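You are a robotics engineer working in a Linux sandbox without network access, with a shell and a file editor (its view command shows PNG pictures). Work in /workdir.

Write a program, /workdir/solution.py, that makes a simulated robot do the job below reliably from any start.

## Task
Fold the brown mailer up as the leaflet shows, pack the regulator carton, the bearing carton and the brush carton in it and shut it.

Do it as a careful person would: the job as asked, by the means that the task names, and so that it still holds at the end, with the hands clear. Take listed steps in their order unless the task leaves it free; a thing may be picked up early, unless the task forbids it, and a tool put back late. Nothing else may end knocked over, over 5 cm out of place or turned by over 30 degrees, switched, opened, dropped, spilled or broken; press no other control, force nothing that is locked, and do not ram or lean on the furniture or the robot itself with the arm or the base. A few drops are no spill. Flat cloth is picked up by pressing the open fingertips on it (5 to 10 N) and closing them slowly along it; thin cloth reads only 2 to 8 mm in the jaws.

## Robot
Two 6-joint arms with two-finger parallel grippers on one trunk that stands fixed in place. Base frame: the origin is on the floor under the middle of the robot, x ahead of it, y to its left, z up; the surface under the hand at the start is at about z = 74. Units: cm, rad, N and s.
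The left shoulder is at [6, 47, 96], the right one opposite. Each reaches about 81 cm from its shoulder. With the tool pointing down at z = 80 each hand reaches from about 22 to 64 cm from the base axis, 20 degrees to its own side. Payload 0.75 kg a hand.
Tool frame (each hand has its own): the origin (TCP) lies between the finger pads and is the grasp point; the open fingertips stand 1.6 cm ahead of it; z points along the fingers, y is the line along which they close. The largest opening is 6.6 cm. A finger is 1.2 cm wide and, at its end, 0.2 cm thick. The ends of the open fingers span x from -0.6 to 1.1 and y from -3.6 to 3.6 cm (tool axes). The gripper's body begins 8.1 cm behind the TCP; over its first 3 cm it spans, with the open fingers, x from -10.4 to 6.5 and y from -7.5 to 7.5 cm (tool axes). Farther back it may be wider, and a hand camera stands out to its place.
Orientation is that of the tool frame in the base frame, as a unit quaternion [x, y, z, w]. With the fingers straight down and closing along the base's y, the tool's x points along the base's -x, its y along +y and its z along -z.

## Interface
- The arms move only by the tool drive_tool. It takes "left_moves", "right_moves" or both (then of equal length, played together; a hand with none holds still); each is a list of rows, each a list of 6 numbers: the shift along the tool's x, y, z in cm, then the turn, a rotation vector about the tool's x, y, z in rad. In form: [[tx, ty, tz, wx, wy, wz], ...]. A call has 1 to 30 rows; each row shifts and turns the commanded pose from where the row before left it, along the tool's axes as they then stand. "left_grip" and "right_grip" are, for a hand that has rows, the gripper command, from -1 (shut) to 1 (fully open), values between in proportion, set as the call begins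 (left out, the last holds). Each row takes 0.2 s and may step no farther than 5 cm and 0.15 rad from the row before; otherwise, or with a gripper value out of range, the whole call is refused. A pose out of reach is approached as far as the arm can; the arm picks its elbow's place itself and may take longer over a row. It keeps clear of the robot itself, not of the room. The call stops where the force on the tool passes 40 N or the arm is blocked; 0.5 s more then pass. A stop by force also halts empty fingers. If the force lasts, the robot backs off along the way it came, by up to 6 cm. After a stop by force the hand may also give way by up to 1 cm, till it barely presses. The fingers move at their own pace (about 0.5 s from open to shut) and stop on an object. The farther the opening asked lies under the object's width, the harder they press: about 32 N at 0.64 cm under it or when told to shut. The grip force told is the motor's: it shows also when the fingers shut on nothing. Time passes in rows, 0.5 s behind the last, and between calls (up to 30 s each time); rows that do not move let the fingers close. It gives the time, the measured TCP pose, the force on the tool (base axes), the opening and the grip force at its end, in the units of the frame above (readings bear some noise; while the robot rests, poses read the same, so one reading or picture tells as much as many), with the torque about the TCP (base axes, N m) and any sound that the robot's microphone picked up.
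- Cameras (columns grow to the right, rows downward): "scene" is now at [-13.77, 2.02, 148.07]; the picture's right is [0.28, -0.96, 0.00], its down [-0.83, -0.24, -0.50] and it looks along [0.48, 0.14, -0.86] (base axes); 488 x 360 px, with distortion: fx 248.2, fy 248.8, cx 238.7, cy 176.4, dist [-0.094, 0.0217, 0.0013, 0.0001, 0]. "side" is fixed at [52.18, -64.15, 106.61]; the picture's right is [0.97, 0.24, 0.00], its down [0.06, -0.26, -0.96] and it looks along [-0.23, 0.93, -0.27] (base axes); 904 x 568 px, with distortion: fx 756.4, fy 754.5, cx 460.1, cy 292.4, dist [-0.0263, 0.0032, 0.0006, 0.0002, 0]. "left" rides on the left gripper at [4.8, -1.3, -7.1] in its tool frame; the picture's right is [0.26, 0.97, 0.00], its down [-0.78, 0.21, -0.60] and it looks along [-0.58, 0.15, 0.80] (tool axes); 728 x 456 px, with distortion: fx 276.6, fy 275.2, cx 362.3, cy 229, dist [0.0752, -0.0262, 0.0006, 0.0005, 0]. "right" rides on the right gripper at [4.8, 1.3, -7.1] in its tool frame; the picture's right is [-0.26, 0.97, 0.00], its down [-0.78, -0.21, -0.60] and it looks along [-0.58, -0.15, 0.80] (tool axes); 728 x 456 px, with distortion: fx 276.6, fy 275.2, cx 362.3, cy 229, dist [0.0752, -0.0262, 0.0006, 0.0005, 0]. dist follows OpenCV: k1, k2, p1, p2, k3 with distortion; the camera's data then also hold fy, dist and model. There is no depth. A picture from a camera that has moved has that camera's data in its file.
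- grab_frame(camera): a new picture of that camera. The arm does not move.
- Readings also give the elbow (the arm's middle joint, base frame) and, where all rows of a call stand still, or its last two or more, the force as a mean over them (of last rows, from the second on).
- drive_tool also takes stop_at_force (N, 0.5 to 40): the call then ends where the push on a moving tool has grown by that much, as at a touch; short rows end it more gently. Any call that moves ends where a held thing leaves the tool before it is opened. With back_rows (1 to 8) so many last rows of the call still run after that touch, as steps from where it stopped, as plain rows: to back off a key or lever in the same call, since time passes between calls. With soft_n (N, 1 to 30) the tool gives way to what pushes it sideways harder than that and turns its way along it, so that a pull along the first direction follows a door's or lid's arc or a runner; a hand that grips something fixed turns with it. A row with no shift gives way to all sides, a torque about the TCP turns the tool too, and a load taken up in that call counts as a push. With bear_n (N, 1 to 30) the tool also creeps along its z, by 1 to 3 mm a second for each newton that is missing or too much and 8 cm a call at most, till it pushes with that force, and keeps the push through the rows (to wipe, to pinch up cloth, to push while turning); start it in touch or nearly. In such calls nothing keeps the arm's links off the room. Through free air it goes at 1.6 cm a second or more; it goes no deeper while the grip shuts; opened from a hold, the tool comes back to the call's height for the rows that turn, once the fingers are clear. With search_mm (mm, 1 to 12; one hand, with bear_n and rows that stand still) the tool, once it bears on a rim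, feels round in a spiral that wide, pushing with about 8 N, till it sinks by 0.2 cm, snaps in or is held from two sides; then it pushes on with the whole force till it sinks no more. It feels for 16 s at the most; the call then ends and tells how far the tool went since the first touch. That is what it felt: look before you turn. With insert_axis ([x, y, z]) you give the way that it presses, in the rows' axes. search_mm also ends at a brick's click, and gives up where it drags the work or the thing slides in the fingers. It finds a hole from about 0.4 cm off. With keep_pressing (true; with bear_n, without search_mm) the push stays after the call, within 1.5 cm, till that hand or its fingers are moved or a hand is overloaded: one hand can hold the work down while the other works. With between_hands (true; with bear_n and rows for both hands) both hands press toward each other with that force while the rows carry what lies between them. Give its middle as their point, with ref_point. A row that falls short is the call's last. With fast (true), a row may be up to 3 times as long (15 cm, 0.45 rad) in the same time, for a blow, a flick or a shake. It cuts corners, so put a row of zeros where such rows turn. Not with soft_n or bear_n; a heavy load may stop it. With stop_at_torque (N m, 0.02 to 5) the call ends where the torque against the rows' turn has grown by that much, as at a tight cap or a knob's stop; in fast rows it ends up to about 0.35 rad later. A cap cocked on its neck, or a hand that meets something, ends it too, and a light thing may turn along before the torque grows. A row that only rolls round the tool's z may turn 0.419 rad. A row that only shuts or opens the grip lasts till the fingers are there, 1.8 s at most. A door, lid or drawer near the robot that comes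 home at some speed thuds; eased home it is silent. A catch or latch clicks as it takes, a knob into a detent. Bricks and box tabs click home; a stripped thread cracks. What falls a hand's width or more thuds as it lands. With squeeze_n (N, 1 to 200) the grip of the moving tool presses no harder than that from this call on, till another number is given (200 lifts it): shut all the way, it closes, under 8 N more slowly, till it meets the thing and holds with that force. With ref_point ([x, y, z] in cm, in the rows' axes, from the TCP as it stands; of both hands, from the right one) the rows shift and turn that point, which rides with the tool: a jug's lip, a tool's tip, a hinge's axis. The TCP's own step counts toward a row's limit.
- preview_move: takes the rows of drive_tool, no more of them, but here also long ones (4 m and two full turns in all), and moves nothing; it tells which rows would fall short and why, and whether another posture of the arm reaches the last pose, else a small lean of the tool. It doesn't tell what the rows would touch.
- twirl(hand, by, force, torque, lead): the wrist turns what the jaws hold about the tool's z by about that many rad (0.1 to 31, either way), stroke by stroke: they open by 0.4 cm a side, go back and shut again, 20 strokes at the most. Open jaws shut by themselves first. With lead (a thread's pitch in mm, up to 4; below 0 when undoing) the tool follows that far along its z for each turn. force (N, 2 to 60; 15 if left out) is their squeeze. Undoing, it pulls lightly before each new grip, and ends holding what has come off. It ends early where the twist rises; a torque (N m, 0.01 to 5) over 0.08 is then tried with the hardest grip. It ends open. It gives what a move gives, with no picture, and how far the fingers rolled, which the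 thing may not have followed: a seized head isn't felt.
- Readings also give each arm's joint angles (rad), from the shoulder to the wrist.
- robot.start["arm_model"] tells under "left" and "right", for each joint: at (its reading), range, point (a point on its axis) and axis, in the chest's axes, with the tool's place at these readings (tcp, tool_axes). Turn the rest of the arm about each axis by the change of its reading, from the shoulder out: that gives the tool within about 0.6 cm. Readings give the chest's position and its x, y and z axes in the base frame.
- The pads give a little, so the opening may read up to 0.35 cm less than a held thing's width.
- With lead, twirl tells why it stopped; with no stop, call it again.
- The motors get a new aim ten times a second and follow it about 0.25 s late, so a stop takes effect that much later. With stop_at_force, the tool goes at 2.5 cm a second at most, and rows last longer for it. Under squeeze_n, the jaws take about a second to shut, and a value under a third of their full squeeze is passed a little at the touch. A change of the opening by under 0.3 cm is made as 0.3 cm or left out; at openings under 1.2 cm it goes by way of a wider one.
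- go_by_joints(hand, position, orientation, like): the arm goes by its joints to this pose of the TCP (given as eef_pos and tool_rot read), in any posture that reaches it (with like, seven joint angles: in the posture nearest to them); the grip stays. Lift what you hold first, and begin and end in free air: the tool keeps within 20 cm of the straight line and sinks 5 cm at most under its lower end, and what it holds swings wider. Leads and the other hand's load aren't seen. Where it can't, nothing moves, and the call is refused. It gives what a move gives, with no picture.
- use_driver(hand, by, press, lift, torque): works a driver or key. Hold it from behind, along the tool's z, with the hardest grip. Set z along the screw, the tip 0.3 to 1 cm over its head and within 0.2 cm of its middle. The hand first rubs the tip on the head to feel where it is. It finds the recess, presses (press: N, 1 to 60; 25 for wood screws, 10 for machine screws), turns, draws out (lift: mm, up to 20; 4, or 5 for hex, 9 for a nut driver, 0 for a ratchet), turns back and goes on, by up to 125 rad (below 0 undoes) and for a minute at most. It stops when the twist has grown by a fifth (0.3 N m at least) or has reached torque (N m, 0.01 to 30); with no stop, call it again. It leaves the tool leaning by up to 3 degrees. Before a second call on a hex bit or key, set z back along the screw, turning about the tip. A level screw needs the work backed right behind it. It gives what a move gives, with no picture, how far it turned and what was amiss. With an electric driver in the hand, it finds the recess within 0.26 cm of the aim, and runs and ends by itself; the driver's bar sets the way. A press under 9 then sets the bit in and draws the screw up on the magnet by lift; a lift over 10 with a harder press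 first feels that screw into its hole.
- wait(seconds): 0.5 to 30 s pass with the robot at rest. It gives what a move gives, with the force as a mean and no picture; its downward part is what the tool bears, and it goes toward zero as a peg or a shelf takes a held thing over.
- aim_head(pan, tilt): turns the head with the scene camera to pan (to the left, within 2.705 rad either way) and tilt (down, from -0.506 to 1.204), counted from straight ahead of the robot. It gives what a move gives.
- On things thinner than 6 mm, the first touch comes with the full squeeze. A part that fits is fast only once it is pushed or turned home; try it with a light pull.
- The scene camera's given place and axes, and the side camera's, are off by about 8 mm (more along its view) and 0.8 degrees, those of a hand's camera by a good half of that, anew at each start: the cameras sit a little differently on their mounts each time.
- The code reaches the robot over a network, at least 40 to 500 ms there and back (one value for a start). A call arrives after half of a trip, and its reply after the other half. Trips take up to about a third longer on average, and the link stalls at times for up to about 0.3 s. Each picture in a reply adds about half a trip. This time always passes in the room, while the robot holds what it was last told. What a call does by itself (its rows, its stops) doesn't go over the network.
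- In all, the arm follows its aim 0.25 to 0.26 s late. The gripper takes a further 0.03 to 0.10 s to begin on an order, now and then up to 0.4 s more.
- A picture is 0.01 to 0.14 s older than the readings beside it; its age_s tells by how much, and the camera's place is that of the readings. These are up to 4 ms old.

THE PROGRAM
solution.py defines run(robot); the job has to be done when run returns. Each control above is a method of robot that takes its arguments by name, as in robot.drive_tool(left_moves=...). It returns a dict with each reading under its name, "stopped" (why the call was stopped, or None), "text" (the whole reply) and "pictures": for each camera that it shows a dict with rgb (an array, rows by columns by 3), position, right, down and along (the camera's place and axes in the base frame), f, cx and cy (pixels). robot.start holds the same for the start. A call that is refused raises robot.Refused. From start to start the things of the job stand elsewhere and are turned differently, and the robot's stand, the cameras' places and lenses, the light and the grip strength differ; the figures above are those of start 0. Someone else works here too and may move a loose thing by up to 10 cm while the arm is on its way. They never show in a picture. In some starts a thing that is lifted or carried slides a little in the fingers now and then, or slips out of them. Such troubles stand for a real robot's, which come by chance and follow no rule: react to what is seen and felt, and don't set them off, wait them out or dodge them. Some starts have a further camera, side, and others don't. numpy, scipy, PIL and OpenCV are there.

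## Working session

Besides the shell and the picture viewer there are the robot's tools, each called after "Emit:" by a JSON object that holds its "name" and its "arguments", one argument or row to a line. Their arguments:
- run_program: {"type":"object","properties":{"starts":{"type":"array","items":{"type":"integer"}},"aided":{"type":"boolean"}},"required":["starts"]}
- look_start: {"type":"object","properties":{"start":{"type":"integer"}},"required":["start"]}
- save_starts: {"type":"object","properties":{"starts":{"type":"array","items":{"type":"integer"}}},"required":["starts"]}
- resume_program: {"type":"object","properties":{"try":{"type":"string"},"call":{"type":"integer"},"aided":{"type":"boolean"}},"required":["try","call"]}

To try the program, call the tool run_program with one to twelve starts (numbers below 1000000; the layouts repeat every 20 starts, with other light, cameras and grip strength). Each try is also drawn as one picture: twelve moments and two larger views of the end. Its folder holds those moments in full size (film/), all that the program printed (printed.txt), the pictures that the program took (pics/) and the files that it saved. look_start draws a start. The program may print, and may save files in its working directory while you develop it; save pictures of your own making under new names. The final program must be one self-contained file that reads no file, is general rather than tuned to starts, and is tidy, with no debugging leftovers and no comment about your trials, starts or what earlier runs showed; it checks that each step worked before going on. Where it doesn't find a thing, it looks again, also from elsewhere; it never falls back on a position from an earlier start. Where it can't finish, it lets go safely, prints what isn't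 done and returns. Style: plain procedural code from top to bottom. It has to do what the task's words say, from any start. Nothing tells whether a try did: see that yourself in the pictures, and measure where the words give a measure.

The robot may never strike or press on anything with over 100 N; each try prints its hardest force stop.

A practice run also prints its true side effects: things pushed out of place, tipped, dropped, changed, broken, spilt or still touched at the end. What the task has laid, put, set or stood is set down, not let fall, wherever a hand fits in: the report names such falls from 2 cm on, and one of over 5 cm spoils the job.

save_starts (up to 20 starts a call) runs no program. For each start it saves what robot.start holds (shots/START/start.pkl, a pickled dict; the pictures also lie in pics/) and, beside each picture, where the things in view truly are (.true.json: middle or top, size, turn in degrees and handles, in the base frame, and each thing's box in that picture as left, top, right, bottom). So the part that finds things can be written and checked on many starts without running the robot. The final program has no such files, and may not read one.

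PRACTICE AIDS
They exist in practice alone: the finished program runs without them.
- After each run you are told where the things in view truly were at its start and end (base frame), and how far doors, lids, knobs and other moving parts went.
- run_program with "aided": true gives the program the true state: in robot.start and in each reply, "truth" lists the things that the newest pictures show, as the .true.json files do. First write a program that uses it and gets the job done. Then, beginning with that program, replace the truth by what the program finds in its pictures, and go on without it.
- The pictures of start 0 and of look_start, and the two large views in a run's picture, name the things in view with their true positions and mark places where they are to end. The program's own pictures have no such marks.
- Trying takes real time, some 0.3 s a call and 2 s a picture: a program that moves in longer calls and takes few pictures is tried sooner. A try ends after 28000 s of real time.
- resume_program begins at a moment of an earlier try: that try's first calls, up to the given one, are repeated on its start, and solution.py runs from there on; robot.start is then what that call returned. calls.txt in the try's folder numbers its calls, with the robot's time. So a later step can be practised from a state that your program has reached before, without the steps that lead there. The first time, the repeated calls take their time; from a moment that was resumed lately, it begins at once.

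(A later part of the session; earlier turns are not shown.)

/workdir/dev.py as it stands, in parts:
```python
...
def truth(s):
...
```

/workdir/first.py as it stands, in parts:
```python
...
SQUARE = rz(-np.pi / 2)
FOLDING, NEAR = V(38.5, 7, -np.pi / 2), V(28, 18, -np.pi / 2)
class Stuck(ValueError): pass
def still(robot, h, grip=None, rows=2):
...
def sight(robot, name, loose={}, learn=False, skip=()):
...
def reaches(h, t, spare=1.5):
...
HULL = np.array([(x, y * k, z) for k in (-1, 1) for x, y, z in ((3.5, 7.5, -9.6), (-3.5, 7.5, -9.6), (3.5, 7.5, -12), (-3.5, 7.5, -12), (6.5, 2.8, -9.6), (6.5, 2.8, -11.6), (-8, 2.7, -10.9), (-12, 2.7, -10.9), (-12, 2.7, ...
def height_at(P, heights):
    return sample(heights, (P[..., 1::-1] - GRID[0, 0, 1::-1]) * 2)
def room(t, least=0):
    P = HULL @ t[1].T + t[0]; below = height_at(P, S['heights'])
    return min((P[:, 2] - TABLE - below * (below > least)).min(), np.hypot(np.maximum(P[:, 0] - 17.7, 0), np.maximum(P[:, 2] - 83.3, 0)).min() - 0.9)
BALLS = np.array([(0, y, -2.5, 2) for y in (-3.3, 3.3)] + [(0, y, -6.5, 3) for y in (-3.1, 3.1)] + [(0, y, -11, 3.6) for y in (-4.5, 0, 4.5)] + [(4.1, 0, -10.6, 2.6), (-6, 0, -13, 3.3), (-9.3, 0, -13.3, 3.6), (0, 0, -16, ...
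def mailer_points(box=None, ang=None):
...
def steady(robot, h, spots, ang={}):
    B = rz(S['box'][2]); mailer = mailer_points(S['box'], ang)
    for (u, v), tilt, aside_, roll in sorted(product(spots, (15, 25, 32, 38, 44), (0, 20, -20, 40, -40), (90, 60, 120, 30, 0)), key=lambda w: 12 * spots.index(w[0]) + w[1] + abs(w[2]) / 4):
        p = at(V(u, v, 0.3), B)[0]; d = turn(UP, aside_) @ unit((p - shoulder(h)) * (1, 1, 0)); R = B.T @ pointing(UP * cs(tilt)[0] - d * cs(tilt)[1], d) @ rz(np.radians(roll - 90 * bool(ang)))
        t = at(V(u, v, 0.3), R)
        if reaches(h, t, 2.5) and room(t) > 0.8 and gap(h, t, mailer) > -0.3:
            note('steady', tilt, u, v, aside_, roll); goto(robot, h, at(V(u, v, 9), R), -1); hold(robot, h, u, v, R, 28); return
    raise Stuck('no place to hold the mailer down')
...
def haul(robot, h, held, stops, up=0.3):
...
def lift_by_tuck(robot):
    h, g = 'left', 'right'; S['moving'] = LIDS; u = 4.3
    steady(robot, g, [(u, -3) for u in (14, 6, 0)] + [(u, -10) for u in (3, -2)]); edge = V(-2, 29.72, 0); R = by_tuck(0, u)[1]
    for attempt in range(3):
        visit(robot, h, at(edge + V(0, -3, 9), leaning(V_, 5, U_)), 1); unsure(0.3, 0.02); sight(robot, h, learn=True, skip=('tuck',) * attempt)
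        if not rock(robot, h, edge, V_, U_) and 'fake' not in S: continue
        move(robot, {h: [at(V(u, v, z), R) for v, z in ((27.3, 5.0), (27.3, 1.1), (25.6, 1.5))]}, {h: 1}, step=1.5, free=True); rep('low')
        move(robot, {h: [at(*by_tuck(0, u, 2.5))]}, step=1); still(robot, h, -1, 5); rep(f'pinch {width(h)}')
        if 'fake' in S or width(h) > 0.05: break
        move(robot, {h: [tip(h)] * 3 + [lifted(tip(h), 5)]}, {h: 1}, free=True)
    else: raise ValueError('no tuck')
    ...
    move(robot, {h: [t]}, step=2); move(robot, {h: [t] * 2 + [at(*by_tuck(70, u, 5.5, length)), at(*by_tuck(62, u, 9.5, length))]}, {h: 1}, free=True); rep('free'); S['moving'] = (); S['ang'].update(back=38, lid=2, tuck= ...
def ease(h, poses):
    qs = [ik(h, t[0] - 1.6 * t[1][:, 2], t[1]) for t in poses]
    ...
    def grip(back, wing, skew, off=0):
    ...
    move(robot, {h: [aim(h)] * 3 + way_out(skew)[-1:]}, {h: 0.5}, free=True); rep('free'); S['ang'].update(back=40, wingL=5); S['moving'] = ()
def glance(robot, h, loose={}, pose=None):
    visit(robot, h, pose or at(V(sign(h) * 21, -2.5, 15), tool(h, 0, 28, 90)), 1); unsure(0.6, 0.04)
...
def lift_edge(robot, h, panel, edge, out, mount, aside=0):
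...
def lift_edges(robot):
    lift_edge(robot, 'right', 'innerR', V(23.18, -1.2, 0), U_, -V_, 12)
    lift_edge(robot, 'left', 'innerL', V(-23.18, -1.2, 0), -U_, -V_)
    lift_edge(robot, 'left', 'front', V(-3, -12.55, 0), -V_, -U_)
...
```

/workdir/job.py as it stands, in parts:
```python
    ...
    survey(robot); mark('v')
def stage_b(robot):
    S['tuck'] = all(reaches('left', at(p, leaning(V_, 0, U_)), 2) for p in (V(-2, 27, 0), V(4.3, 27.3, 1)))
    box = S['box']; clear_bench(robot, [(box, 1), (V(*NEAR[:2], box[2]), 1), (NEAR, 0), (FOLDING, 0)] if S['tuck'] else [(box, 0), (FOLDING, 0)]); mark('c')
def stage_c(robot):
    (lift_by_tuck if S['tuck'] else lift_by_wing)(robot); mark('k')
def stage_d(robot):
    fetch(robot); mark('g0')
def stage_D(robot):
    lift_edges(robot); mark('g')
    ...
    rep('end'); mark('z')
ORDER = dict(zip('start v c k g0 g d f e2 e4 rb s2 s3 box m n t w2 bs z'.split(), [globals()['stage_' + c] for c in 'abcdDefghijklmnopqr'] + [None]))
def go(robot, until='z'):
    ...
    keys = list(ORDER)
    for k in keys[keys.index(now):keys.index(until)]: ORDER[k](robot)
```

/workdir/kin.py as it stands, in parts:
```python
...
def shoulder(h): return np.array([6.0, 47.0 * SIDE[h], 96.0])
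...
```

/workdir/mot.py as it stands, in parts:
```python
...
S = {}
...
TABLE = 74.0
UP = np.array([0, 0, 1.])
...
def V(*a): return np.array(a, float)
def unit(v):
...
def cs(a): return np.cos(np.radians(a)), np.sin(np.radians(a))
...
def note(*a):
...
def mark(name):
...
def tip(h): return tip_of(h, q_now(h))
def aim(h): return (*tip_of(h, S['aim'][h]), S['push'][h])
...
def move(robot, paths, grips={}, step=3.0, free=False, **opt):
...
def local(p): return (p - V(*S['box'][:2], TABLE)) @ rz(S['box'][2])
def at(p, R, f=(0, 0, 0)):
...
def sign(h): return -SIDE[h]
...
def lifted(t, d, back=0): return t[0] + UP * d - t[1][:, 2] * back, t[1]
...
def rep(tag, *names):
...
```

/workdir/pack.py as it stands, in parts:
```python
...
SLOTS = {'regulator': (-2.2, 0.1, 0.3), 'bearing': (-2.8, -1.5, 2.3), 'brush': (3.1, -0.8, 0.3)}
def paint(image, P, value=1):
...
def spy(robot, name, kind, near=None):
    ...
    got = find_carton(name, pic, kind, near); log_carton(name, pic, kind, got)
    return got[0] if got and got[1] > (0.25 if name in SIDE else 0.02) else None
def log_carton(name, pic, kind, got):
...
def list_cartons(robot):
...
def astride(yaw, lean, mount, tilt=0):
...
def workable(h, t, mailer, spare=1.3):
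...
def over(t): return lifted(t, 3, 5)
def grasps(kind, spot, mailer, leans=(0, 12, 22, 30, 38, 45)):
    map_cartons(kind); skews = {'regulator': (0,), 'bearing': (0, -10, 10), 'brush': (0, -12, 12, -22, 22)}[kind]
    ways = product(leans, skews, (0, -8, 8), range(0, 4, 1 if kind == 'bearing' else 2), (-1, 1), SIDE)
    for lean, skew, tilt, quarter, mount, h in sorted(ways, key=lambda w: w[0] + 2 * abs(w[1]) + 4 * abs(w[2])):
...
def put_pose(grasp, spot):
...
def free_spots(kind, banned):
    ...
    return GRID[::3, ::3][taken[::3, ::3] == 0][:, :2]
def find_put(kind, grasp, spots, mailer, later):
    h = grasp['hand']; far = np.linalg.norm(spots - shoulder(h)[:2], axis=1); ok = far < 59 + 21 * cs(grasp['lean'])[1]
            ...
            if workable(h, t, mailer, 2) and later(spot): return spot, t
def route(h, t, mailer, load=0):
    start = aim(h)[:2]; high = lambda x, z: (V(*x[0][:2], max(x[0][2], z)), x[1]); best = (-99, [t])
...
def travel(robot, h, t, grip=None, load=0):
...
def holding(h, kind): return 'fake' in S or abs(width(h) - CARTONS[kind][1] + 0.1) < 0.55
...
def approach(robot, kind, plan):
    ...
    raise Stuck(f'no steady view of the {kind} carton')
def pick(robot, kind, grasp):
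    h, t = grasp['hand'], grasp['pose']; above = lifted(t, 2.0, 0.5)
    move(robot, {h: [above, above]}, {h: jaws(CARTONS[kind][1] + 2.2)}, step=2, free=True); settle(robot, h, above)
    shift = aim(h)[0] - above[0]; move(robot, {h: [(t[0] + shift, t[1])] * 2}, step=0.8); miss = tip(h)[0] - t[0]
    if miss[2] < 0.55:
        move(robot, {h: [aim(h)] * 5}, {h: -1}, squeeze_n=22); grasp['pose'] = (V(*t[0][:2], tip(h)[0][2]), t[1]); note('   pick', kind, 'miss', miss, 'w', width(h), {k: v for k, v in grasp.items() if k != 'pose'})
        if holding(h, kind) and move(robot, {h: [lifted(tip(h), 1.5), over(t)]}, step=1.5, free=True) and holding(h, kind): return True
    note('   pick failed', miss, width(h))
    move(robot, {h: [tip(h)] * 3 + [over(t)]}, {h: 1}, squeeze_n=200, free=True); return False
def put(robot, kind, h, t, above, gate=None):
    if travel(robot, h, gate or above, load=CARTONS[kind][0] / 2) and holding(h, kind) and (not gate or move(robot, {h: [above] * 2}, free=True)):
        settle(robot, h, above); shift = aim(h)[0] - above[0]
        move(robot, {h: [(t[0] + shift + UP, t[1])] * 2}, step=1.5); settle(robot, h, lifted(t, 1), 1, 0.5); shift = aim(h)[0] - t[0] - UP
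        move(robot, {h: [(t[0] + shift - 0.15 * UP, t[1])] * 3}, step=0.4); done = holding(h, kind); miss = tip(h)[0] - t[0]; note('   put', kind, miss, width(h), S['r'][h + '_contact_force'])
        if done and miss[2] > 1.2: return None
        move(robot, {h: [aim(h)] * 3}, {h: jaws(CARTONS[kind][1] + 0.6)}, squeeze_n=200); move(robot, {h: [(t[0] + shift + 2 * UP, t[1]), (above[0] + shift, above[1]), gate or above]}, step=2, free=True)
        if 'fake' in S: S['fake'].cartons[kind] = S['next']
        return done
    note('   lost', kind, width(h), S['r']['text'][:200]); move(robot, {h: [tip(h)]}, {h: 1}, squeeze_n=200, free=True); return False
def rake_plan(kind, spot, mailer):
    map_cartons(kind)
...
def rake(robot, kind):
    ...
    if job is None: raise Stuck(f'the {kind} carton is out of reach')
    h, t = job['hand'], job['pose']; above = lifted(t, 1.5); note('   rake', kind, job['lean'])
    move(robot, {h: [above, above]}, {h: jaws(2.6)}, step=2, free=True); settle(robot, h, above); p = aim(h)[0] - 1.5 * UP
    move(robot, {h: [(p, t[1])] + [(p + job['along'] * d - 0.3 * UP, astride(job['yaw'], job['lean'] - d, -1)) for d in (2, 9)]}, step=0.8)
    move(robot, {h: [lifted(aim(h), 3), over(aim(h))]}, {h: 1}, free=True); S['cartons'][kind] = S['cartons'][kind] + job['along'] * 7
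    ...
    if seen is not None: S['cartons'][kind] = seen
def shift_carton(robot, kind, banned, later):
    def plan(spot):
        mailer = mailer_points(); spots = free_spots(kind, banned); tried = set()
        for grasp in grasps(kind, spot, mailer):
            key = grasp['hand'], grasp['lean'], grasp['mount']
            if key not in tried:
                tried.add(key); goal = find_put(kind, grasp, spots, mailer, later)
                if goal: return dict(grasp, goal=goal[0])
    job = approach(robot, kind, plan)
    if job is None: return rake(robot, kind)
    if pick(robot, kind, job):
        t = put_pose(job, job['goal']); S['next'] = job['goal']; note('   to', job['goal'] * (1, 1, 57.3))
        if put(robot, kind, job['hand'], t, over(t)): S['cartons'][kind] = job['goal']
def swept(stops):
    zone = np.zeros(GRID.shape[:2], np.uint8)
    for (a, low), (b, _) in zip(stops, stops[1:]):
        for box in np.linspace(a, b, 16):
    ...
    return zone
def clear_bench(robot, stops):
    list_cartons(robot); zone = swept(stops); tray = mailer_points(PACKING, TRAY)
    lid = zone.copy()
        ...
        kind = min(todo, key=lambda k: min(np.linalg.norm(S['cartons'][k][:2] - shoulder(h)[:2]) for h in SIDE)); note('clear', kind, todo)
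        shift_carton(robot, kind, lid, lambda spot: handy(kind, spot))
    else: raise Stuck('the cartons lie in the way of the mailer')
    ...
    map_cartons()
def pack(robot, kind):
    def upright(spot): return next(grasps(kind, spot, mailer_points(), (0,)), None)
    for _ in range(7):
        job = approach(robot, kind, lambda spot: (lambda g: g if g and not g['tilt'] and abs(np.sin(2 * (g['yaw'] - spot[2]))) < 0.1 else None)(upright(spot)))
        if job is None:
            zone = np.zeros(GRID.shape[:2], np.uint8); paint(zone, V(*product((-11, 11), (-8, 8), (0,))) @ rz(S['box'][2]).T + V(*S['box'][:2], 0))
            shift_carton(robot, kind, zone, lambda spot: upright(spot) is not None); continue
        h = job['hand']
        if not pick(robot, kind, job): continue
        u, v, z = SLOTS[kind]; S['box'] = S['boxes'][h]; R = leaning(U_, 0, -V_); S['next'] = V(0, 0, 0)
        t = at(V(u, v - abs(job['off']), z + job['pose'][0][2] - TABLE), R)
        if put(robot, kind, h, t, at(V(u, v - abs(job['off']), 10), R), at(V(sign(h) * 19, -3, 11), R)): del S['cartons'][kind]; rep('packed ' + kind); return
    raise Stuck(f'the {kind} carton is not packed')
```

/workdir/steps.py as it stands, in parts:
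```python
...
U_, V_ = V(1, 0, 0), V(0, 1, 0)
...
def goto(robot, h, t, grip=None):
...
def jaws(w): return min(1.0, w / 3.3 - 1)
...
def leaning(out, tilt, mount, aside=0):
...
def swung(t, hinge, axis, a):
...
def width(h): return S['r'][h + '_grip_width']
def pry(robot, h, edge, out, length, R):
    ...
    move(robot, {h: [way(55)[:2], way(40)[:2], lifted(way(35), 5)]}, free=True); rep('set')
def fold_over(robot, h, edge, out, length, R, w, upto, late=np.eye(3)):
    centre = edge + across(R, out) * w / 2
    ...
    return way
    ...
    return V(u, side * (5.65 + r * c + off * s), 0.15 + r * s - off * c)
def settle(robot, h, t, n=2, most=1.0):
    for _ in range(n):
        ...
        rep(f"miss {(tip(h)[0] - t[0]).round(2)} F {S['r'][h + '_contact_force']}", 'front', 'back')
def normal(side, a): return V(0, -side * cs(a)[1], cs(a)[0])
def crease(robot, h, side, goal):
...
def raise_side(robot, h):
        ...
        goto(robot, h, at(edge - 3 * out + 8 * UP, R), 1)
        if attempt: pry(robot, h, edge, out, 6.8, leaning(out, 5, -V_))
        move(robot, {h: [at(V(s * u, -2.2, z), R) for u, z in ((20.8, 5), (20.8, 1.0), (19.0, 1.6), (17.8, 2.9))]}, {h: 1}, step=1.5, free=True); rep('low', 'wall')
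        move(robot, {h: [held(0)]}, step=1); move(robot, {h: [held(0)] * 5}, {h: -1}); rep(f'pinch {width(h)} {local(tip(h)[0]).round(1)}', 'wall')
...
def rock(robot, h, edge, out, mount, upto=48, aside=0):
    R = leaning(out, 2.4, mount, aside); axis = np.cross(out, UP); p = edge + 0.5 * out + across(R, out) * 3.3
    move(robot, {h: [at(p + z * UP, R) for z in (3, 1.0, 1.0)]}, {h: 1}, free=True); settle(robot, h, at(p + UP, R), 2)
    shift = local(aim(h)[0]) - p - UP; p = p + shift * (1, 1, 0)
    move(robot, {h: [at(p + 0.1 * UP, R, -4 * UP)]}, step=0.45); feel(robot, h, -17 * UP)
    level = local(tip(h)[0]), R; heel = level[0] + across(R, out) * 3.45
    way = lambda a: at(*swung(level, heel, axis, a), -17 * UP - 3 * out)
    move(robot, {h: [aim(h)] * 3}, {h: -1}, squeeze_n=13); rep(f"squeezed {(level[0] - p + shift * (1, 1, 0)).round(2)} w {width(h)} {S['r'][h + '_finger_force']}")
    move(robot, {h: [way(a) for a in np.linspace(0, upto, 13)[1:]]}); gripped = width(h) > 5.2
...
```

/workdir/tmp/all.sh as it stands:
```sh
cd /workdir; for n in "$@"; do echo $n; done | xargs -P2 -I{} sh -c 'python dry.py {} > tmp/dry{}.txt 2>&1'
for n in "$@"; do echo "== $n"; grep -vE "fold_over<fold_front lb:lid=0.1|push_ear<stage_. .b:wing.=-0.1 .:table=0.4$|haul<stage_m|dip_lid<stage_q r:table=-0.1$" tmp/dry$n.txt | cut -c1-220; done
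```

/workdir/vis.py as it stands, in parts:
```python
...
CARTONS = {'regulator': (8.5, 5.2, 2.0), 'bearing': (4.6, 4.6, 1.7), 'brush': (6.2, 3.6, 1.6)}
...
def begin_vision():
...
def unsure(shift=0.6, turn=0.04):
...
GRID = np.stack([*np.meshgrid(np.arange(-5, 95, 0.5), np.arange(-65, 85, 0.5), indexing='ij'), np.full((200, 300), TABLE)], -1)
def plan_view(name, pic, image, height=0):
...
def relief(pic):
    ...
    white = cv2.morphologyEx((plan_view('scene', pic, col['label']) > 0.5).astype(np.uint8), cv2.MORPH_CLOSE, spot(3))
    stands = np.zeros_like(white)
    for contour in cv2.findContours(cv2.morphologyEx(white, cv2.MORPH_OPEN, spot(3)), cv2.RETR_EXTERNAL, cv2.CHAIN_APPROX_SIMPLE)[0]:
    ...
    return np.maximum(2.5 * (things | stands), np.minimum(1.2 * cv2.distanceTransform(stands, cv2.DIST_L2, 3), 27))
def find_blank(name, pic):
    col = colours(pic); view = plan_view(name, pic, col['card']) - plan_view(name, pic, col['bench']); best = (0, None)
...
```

View /workdir/tmp/a.png

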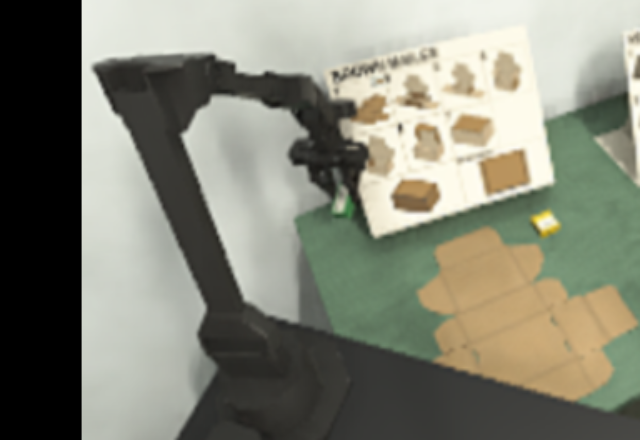

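```bash
cd /workdir; cp steps.py tmp/steps_pry.py; cp first.py tmp/first_wing.py; python - <<'E'
s=open('vis.py').read()
a=s.index("    stands = np.zeros_like(white)"); b=s.index('def find_blank')
s=s[:a]+'''    stands, feet = np.zeros_like(white), np.ones_like(white); eye = (pic['position'][1::-1] - GRID[0, 0, 1::-1]) * 2
    for contour in cv2.findContours(cv2.morphologyEx(white, cv2.MORPH_OPEN, spot(3)), cv2.RETR_EXTERNAL, cv2.CHAIN_APPROX_SIMPLE)[0]:
        if cv2.contourArea(contour) < 400: continue
        hull = cv2.approxPolyDP(cv2.convexHull(contour), 2, True)[:, 0]; cv2.fillConvexPoly(stands, hull, 1)
        for a, b in zip(hull, np.roll(hull, -1, 0)):
            if unit((b - a)[::-1] * (1, -1)) @ unit(eye - (a + b) / 2) > 0.7: cv2.line(feet, a.tolist(), b.tolist(), 0)
    tall = cv2.dilate(stands * np.minimum(1.1 * cv2.distanceTransform(feet, cv2.DIST_L2, 3), 28), spot(7))
    return np.maximum(2.5 * (things | stands), tall)
'''+s[b:]
open('vis.py','w').write(s)

s=open('steps.py').read()
a=s.index('def pry'); b=s.index('def fold_over'); s=s[:a]+s[b:]
a=s.index('def settle'); b=s.index('def normal')
s=s[:a]+'''def descend(robot, h, t, heights, grip=None):
    for z in heights: move(robot, {h: [lifted(t, z)]}, {} if grip is None else {h: grip}, step=1.0, free=True)
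    note('   down', (tip(h)[0] - lifted(t, z)[0]) @ rz(S['box'][2]))
'''+s[b:]
s=s.replace('''        if attempt: pry(robot, h, edge, out, 6.8, leaning(out, 5, -V_))
''','')
s=s.replace('''    move(robot, {h: [at(p + z * UP, R) for z in (3, 1.0, 1.0)]}, {h: 1}, free=True); settle(robot, h, at(p + UP, R), 2)
    shift = local(aim(h)[0]) - p - UP; p = p + shift * (1, 1, 0)
''','''    descend(robot, h, at(p, R), (3, 1.9, 1.0), 1)
''').replace("(level[0] - p + shift * (1, 1, 0))","(level[0] - p)")
open('steps.py','w').write(s)

s=open('first.py').read()
a=s.index('def ease'); b=s.index('def glance')
s=s[:a]+'''def tuck_in_reach():
    return all(reaches('left', at(p, leaning(V_, 0, U_)), 2) for p in (V(-2, 27, 0), V(4.3, 27.3, 1)))
def shove(robot):
    h = 'right'; hinge = V(16.4, -1.2, 0.15); grip = lambda a, r: swung((hinge + r * U_, leaning(U_, 90, -V_)), hinge, -V_, a)
    for attempt in range(4):
        lift_edge(robot, h, 'innerR', V(23.18, -1.2, 0), U_, V_, -12); S['moving'] = ('innerR',)
        goto(robot, h, at(*grip(50, 11)), 1); move(robot, {h: [at(*grip(42, 8.5))]}, free=True); move(robot, {h: [at(*grip(42, 4.9))]}, step=1.2); rep('in')
        still(robot, h, -1, 5); rep(f'pinch {width(h)}')
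        if 'fake' in S or width(h) > 0.05: haul(robot, h, grip(42, 4.9), [HANDY], 0.3)
        move(robot, {h: [at(*grip(42, 4.9))] * 3 + [at(*grip(45, 11))]}, {h: 1}, free=True); S['moving'] = ()
        unsure(2, 0.15); sight(robot, 'scene', dict(innerR=8))
        if tuck_in_reach(): return
    raise Stuck('the mailer does not come within reach')
'''+s[b:]
s=s.replace("FOLDING, NEAR = V(38.5, 7, -np.pi / 2), V(28, 18, -np.pi / 2)","HANDY, NEAR, FOLDING = V(27, 10, -1.2), V(28, 18, -np.pi / 2), V(38.5, 7, -np.pi / 2)")
s=s.replace("V(23.18, -1.2, 0), U_, -V_, 12)","V(23.18, -1.2, 0), U_, V_, -12)").replace("V(-23.18, -1.2, 0), -U_, -V_)","V(-23.18, -1.2, 0), -U_, V_)")
s=s.replace("def room(t, least=0):\n    P = HULL @ t[1].T + t[0]; below = height_at(P, S['heights'])\n    return min((P[:, 2] - TABLE - below * (below > least)).min(),","def room(t):\n    P = HULL @ t[1].T + t[0]\n    return min((P[:, 2] - TABLE - height_at(P, S['heights'])).min(),")
s=s.replace("        if reaches(h, t, 2.5) and room(t) > 0.8","        if reaches(h, t, 2.5) and height_at(p + V((-2, 0, 0), (2, 0, 0), (0, 2, 0), (0, -2, 0)), S['heights']).max() < 1 and room(t) > 0.8")
s=s.replace("[(u, -3) for u in (14, 6, 0)] + [(u, -10) for u in (3, -2)]","[(14, -3), (14, 3), (6, -3), (6, 3), (0, -3), (3, -10), (-2, -10)]")
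open('first.py','w').write(s)

s=open('job.py').read()
a=s.index('def stage_b'); b=s.index('def stage_d')
s=s[:a]+'''def stage_b(robot):
    clear_bench(robot); mark('c')
def stage_C(robot):
    if not tuck_in_reach(): shove(robot)
    mark('sh')
def stage_c(robot):
    lift_by_tuck(robot); mark('k')
'''+s[b:]
s=s.replace("v c k g0","v c sh k g0").replace("'abcdD","'abCcdD")
open('job.py','w').write(s)

s=open('pack.py').read()
s=s.replace("return got[0] if got and got[1] > (0.25 if name in SIDE else 0.02) else None","""if not got or got[1] < (0.25 if name in SIDE else -0.15): return None
    period = np.pi / 2 if kind == 'bearing' else np.pi
    return got[0] if near is None else got[0] + UP * period * round((near[2] - got[0][2]) / period)""")
a=s.index('def find_put'); b=s.index('def route')
s=s[:a]+'''def find_put(grasp, spots, mailer, later):
    h = grasp['hand']; far = np.linalg.norm(spots - shoulder(h)[:2], axis=1); ok = far < 58.5 + 21 * cs(grasp['lean'])[1]
    cost = np.linalg.norm(spots - grasp['pose'][0][:2], axis=1) + 0.7 * np.maximum(far - 54, 0) + 0.3 * grasp['lean'] + 99 * ~ok
    for i in np.argsort(cost)[:min(40, ok.sum())]:
        facing = np.arctan2(*(shoulder(h)[:2] - spots[i])[::-1])
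        for yaw in facing + np.radians((0, 30, -30, 60, -60, 90, -90, 135, -135, 180)):
            spot = V(*spots[i], yaw); t = put_pose(grasp, spot)
            if workable(h, t, mailer, 2) and later(h, t, spot): return dict(grasp, goal=spot, cost=cost[i])
'''+s[b:]
a=s.index('def pick'); b=s.index('def rake_plan')
s=s[:a]+'''def pick(robot, kind, grasp):
    h, t = grasp['hand'], grasp['pose']
    descend(robot, h, t, (3.5, 2.0, 0.9, 0), jaws(CARTONS[kind][1] + 2.2)); miss = tip(h)[0] - t[0]
    if miss[2] < 0.6:
        move(robot, {h: [tip(h)] * 6}, {h: -1}, squeeze_n=25); grasp['pose'] = (V(*t[0][:2], tip(h)[0][2]), t[1]); note('   pick', kind, 'miss', miss, 'w', width(h), *[(k, grasp[k]) for k in ('hand', 'lean', 'mount', 'tilt')])
        if holding(h, kind) and move(robot, {h: [lifted(t, 4)]}, step=1.2, free=True) and holding(h, kind): return True
    note('   pick failed', miss, width(h))
    move(robot, {h: [tip(h)] * 3 + [over(t)]}, {h: 1}, squeeze_n=200, free=True); return False
def put(robot, kind, h, t, ways):
    arrived = travel(robot, h, ways[0], load=CARTONS[kind][0] / 2) and move(robot, {h: ways}, step=2.5, free=True)
    if not holding(h, kind):
        note('   lost', kind, width(h)); move(robot, {h: [tip(h)]}, {h: 1}, squeeze_n=200, free=True); return False
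    if not arrived: raise Stuck(f'the way with the {kind} carton is blocked')
    top = ways[-1][0][2] - t[0][2]; descend(robot, h, t, [top - 1.2] + [z for z in (3.5, 1.5, 0.6, -0.15) if z < top - 2])
    done = holding(h, kind); note('   put', kind, tip(h)[0] - t[0], width(h), S['r'][h + '_contact_force'])
    move(robot, {h: [aim(h)] * 3 + [lifted(t, 2)]}, {h: jaws(CARTONS[kind][1] + 0.6)}, step=1, squeeze_n=200); move(robot, {h: ways[::-1]}, free=True)
    if 'fake' in S: S['fake'].cartons[kind] = S['next']
    return done
'''+s[b:]
s=s.replace('''    move(robot, {h: [above, above]}, {h: jaws(2.6)}, step=2, free=True); settle(robot, h, above); p = aim(h)[0] - 1.5 * UP
    move(robot, {h: [(p, t[1])] + [(p + job''','''    descend(robot, h, t, (3, 1.5, 0.4), jaws(2.6)); p = t[0]
    move(robot, {h: [(p, t[1])] + [(p + job''').replace("; above = lifted(t, 1.5); note('   rake'","; note('   rake'")
a=s.index('def shift_carton'); b=s.index('def swept')
s=s[:a]+'''def shift_carton(robot, kind, banned, later):
    def plan(spot):
        mailer = mailer_points(); spots = free_spots(kind, banned); kinds = {}
        for grasp in grasps(kind, spot, mailer): kinds.setdefault((grasp['hand'], grasp['lean'], grasp['mount']), grasp)
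        jobs = [find_put(grasp, spots, mailer, later) for grasp in kinds.values()]
        return min(filter(None, jobs), key=lambda job: job['cost'], default=None)
    job = approach(robot, kind, plan)
    if job is None: return rake(robot, kind)
    if pick(robot, kind, job):
        t = put_pose(job, job['goal']); S['next'] = job['goal']; note('   to', job['goal'] * (1, 1, 57.3))
        if put(robot, kind, job['hand'], t, [lifted(t, 4)]): S['cartons'][kind] = job['goal']
'''+s[b:]
s=s.replace('''def swept(stops):
    zone = np.zeros(GRID.shape[:2], np.uint8)
''','''def swept():
    zone = np.zeros(GRID.shape[:2], np.uint8); box = S['box'] if tuck_in_reach() else HANDY
    stops = [(S['box'], 1), (box, 1), (V(*NEAR[:2], box[2]), 1), (NEAR, 0), (FOLDING, 0)]
    if box is HANDY: paint(zone, V(*product((20, 27), (-5, 3), (0,))) @ rz(S['box'][2]).T + V(*S['box'][:2], 0))
''').replace("def clear_bench(robot, stops):\n    list_cartons(robot); zone = swept(stops)","def clear_bench(robot):\n    list_cartons(robot); zone = swept()")
s=s.replace("shift_carton(robot, kind, lid, lambda spot: handy(kind, spot))","shift_carton(robot, kind, lid, lambda h, t, spot: workable(h, t, tray))")
s=s.replace("def grasps(kind, spot, mailer, leans=(0, 12, 22, 30, 38, 45)):","def grasps(kind, spot, mailer, square=False):").replace("ways = product(leans, skews, (0, -8, 8), range","ways = product(*([(0,)] * 3 if square else [(0, 12, 22, 30, 38, 45), skews, (0, -8, 8)]), range")
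a=s.index('def pack')
s=s[:a]+'''def pack(robot, kind):
    def upright(spot): return next(grasps(kind, spot, mailer_points(), True), None)
    for _ in range(7):
        job = approach(robot, kind, upright)
        if job is None:
            zone = np.zeros(GRID.shape[:2], np.uint8); paint(zone, V(*product((-11, 11), (-8, 8), (0,))) @ rz(S['box'][2]).T + V(*S['box'][:2], 0))
            shift_carton(robot, kind, zone, lambda h, t, spot: workable(h, (t[0], astride(spot[2], 0, -1)), mailer_points(), 3)); continue
        h = job['hand']
        if not pick(robot, kind, job): continue
        u, v, z = SLOTS[kind]; S['box'] = S['boxes'][h]; R = leaning(U_, 0, -V_); S['next'] = V(0, 0, 0); v -= abs(job['off']); low = job['pose'][0][2] - TABLE
        ways = [at(V(sign(h) * 19, -3, low + 4), R), at(V(sign(h) * 16, -3, low + 8.3), R), at(V(u, v, low + 8.3), R)]
        if put(robot, kind, h, at(V(u, v, z + low), R), ways): del S['cartons'][kind]; rep('packed ' + kind); return
    raise Stuck(f'the {kind} carton is not packed')
'''
open('pack.py','w').write(s)
E
cat > tmp/rel.py <<'E'
import sys; sys.path.insert(0,'/workdir')
from vis import *
from dev import start, truth
ims=[]
for n,run in ((0,'046'),(6,'046'),(10,'049')):
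    begin_vision(); name,pic,ang,box,fix,T=pickle.load(open(f'runs/{run}_start{n}/view_001.pkl','rb')); S['fix']=fix
    r=relief(pic); 
    top=np.dstack([plan_view('scene',pic,pic['rgb'][...,k]) for k in (2,1,0)])
    im=np.hstack([top,np.dstack([np.clip(r*8,0,255),(r>0)*90,r*0])]).astype(np.uint8)
    for k in CARTONS: r[(np.linalg.norm(GRID[...,:2]-truth(n)[k+' carton']['centre'][:2],axis=-1)<np.hypot(*CARTONS[k][:2])/2+2.2)&(r<3)]=0
    if n!=6: np.save(f'tmp/relief{n//10}.npy',r)
    ims.append(np.vstack([im[::-1,:300][:,::-1],im[::-1,300:][:,::-1]]))
cv2.imwrite('tmp/a.png',np.hstack(ims))
E
python tmp/rel.py; sed -i 's/|haul<stage_m/|push_ear<stage_. .b:inner|goto<fetch l:table=0.4$|haul<stage_m/' tmp/all.sh; time bash tmp/all.sh 0 9 10 13 15 4 6 8 14 19
```

```text
== 0
time 1043 calls 508
== 9
time 929 calls 442
== 10
time 953 calls 457
== 13
time 926 calls 441
== 15
   c shove<stage_C r:beam=0.0
   c still<shove r:beam=0.0
   c haul<shove r:beam=0.0
time 946 calls 456
== 4
[('run', 3), ('go', 63), ('stage_b', 6), ('clear_bench', 165)] the bearing carton is out of reach
time 62 calls 34
== 6
   sh hold<steady r:table=0.2
   sh feel<hold r:table=0.2
   sh let_go<lift_by_tuck r:table=0.2
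   m travel<put rb:wingR=0.1
time 1035 calls 503
== 8
[('run', 3), ('go', 63), ('stage_b', 6), ('clear_bench', 165)] the brush carton is out of reach
time 123 calls 68
== 14
[('run', 3), ('go', 63), ('stage_b', 6), ('clear_bench', 165)] the brush carton is out of reach
time 91 calls 50
== 19
[('run', 3), ('go', 63), ('stage_b', 6), ('clear_bench', 165)] the regulator carton is out of reach
time 62 calls 34
real	1m43.636s
user	3m18.691s
sys	0m0.482s
```

View /workdir/tmp/a.png

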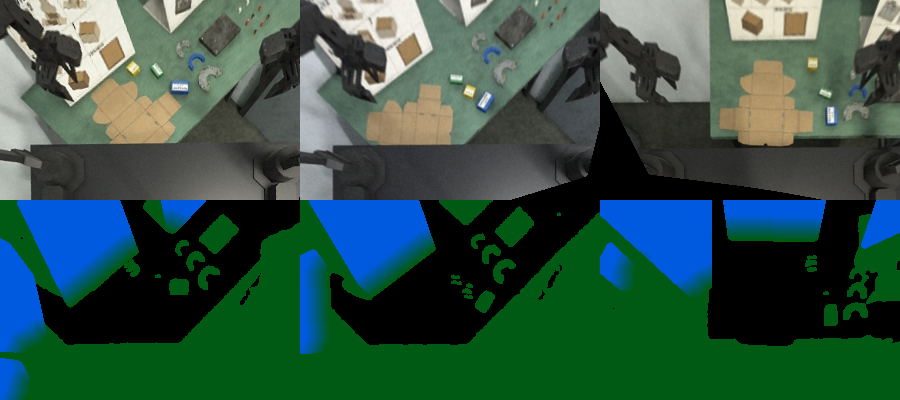

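```bash
cd /workdir; sed -i 's/swung((hinge + r \* U_, leaning(U_, 90, -V_)), hinge, -V_, a)/swung((hinge + r * U_, leaning(U_, 90, V_)), hinge, -V_, a)/' first.py
python - <<'E'
s=open('job.py').read()
s=s.replace("    for k in keys[keys.index(now):keys.index(until)]: ORDER[k](robot)","""    try:
        for k in keys[keys.index(now):keys.index(until)]: ORDER[k](robot)
    except Exception as e:
        if 'fake' in S: raise
        import traceback; note('FAILED', [(f.name, f.lineno) for f in traceback.extract_tb(e.__traceback__)][1:], repr(e)[:200])""")
open('job.py','w').write(s)
E
bash tmp/all.sh 15 10
```

```text
== 15
time 934 calls 454
== 10
time 940 calls 455
```

Emit:
{"name": "run_program", "arguments": {
  "starts": [10,0],
  "aided": true
}}

```text
start 10: the program ran to its end; ended at 218 s after 103 calls; force stops 0; side effects: mailer flap is still touched; picture: runs/050_start10/film.png
truly, at the start (base frame, cm): brown mailer middle [35.5, 1.3, 74.1], turned -93.0 degrees; regulator carton middle [36.8, -30.8, 75.0], turned 1.0 degrees; brown mailer inside top [35.9, 1.3, 74.3], turned -93.0 degrees; bearing carton middle [62.8, -21.8, 74.8], turned 87.0 degrees; brush carton middle [48.1, -28.0, 74.8], turned 67.0 degrees; brown mailer front wall middle [26.4, 1.7, 74.1], turned to -0.0 degrees (shut 90.0, open 0.0); brown mailer back wall middle [44.6, 0.9, 74.1], turned to -0.0 degrees (shut 90.0, open 0.0); brown mailer right outer wall middle [34.9, -10.9, 74.1], turned to -0.0 degrees (shut 90.0, open 0.0); brown mailer left outer wall middle [36.0, 13.6, 74.1], turned to -0.0 degrees (shut 90.0, open 0.0); large heat sink middle [39.2, -43.3, 75.4], turned -84.0 degrees; brown mailer right front ear middle [26.0,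 -9.3, 74.1], turned to -0.0 degrees (shut 90.0, open 0.0); brown mailer right back ear middle [43.9, -10.1, 74.1], turned to 0.0 degrees (shut 90.0, open 0.0); brown mailer left front ear middle [27.0, 12.7, 74.1], turned to -0.0 degrees (shut 90.0, open 0.0); lead frame middle [49.9, -44.6, 74.4], turned -98.0 degrees; brown mailer left back ear middle [44.9, 11.9, 74.1], turned to 0.0 degrees (shut 90.0, open 0.0); brown mailer right wall top middle [34.8, -14.7, 74.1], turned to 0.0 degrees (shut 90.0, open 0.0)
truly, at the end (base frame, cm): brown mailer middle [27.3, 18.2, 74.2], turned -88.0 degrees; regulator carton middle [36.8, -30.8, 75.0], turned 1.0 degrees; brown mailer inside top [27.7, 18.2, 74.3], turned -88.0 degrees; bearing carton middle [62.8, -21.8, 74.8], turned 87.0 degrees; brush carton middle [48.1, -28.0, 74.8], turned 67.0 degrees; brown mailer tuck flap middle [51.2, 19.2, 84.4], turned to 2.2 degrees (shut 90.0, open 0.0); brown mailer left lid wing middle [43.3, 29.1, 80.2], turned to 0.2 degrees (shut 90.0, open 0.0); brown mailer lid middle [43.8, 18.9, 80.2], turned to -0.8 degrees (shut 90.0, open 0.0); brown mailer left back ear middle [35.4, 29.6, 75.8], turned to 0.2 degrees (shut 90.0, open 0.0); brown mailer back wall middle [36.0, 18.6, 75.9], turned to 29.5 degrees (shut 90.0, open 0.0); brown mailer right lid wing middle [44.2, 8.6, 80.2], turned to 0.1 degrees (shut 90.0, open 0.0); brown mailer right inner wall middle [28.2, -1.4, 75.4], turned to 19.2 degrees (shut 90.0, open 0.0); brown mailer right back ear middle [36.3, 7.6, 75.8], turned to 0.5 degrees (shut 90.0, open 0.0); brown mailer left outer wall middle [26.8, 30.5, 74.2], turned to -0.0 degrees (shut 90.0, open 0.0); brown mailer right wall top middle [28.0,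 2.1, 74.2], turned to 1.3 degrees (shut 90.0, open 0.0); brown mailer left wall top middle [26.6, 34.3, 74.2], turned to -0.0 degrees (shut 90.0, open 0.0)
truly, parts that move: brown mailer front wall turns from 90 (shut) to 0 (open) degrees: -0 at the start, -0 to -0 on the way, -0 at the end; brown mailer back wall turns from 90 (shut) to 0 (open) degrees: -0 at the start, -0.2 to 85.2 on the way, 29.5 at the end; brown mailer right outer wall turns from 90 (shut) to 0 (open) degrees: -0 at the start, -0.2 to 2.1 on the way, 0.1 at the end; brown mailer left outer wall turns from 90 (shut) to 0 (open) degrees: -0 at the start, -0 to -0 on the way, -0 at the end; brown mailer right front ear turns from 90 (shut) to 0 (open) degrees: -0 at the start, -0 to 0.5 on the way, 0.5 at the end; brown mailer right back ear turns from 90 (shut) to 0 (open) degrees: 0 at the start, 0 to 0.5 on the way, 0.5 at the end; brown mailer left front ear turns from 90 (shut) to 0 (open) degrees: -0 at the start, -0 to -0 on the way, -0 at the end; brown mailer left back ear turns from 90 (shut) to 0 (open) degrees: 0 at the start, 0 to 0.2 on the way, 0.2 at the end

start 0: the program ran to its end; ended at 383 s after 188 calls; force stops 0; side effects: mailer right side is still touched; picture: runs/050_start0/film.png
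truly, at the start (base frame, cm): brown mailer middle [28.9, 13.6, 74.1], turned -48.0 degrees; regulator carton middle [49.3, -6.3, 75.0], turned 87.0 degrees; brown mailer inside top [29.2, 13.8, 74.3], turned -48.0 degrees; bearing carton middle [58.9, 16.7, 74.8], turned 136.0 degrees; brush carton middle [57.7, 5.0, 74.8], turned -144.0 degrees; brown mailer right front ear middle [29.6, -0.6, 74.1], turned to -0.0 degrees (shut 90.0, open 0.0); brown mailer right inner wall middle [42.2, -1.1, 74.1], turned to 0.0 degrees (shut 90.0, open 0.0); brown mailer right wall top middle [39.7, 1.6, 74.1], turned to 0.0 degrees (shut 90.0, open 0.0); brown mailer right outer wall middle [37.2, 4.4, 74.1], turned to -0.0 degrees (shut 90.0, open 0.0); brown mailer left lid wing middle [35.5, 33.3, 74.1], turned to 0.0 degrees (shut 90.0, open 0.0); brown mailer left back ear middle [28.2, 27.8, 74.1], turned to 0.0 degrees (shut 90.0, open 0.0); brown mailer lid middle [42.4, 25.6, 74.1], turned to -0.0 degrees (shut 90.0, open 0.0); brown mailer back wall middle [35.7, 19.7, 74.1], turned to -0.0 degrees (shut 90.0, open 0.0); brown mailer front wall middle [22.2, 7.5, 74.1], turned to 0.0 degrees (shut 90.0, open 0.0); brown mailer tuck flap middle [48.7, 31.4, 74.1], turned to -0.0 degrees (shut 90.0, open 0.0); brown mailer left outer wall middle [20.7, 22.7, 74.1], turned to -0.0 degrees (shut 90.0, open 0.0)
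truly, at the end (base frame, cm): brown mailer middle [38.4, 7.2, 74.1], turned -90.0 degrees; regulator carton middle [55.2, -6.4, 75.0], turned 39.0 degrees; brown mailer inside top [38.8, 7.2, 74.3], turned -90.0 degrees; bearing carton middle [58.9, 16.7, 74.8], turned 136.0 degrees; brush carton middle [56.8, 8.4, 74.8], turned 142.0 degrees; brown mailer right wall top middle [38.3, -8.9, 74.2], turned to 1.2 degrees (shut 90.0, open 0.0); brown mailer right inner wall middle [38.3, -12.5, 75.1], turned to 14.1 degrees (shut 90.0, open 0.0); brown mailer right outer wall middle [38.3, -5.1, 74.1], turned to -0.0 degrees (shut 90.0, open 0.0); brown mailer left outer wall middle [38.4, 19.5, 74.2], turned to 0.1 degrees (shut 90.0, open 0.0); brown mailer right back ear middle [46.5, -3.8, 76.2], turned to -0.5 degrees (shut 90.0, open 0.0); brown mailer left front ear middle [29.6, 18.3, 75.0], turned to 0.5 degrees (shut 90.0, open 0.0); brown mailer right front ear middle [29.5, -3.7, 75.0], turned to 1.3 degrees (shut 90.0, open 0.0); brown mailer front wall middle [29.4, 7.3, 75.0], turned to 13.9 degrees (shut 90.0, open 0.0); brown mailer left back ear middle [46.6, 18.2, 76.3], turned to -0.0 degrees (shut 90.0, open 0.0); brown mailer left wall top middle [38.5, 23.3, 74.2], turned to -1.1 degrees (shut 90.0, open 0.0); brown mailer back wall middle [46.7, 7.2, 76.4], turned to 39.6 degrees (shut 90.0, open 0.0)
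truly, parts that move: brown mailer right front ear turns from 90 (shut) to 0 (open) degrees: -0 at the start, -0 to 1.3 on the way, 1.3 at the end; brown mailer right inner wall turns from 90 (shut) to 0 (open) degrees: 0 at the start, -0.1 to 46.4 on the way, 14.1 at the end; brown mailer right wall top turns from 90 (shut) to 0 (open) degrees: 0 at the start, -1.2 to 2.1 on the way, 1.2 at the end; brown mailer right outer wall turns from 90 (shut) to 0 (open) degrees: -0 at the start, -0.4 to 0.7 on the way, -0 at the end; brown mailer left lid wing turns from 90 (shut) to 0 (open) degrees: 0 at the start, 0 to 0.1 on the way, 0.1 at the end; brown mailer left back ear turns from 90 (shut) to 0 (open) degrees: 0 at the start, 0 to 0 on the way, -0 at the end; brown mailer lid turns from 90 (shut) to 0 (open) degrees: -0 at the start, -1.3 to 11.5 on the way, -1.2 at the end; brown mailer back wall turns from 90 (shut) to 0 (open) degrees: -0 at the start, -0.1 to 98.3 on the way, 39.6 at the end
```

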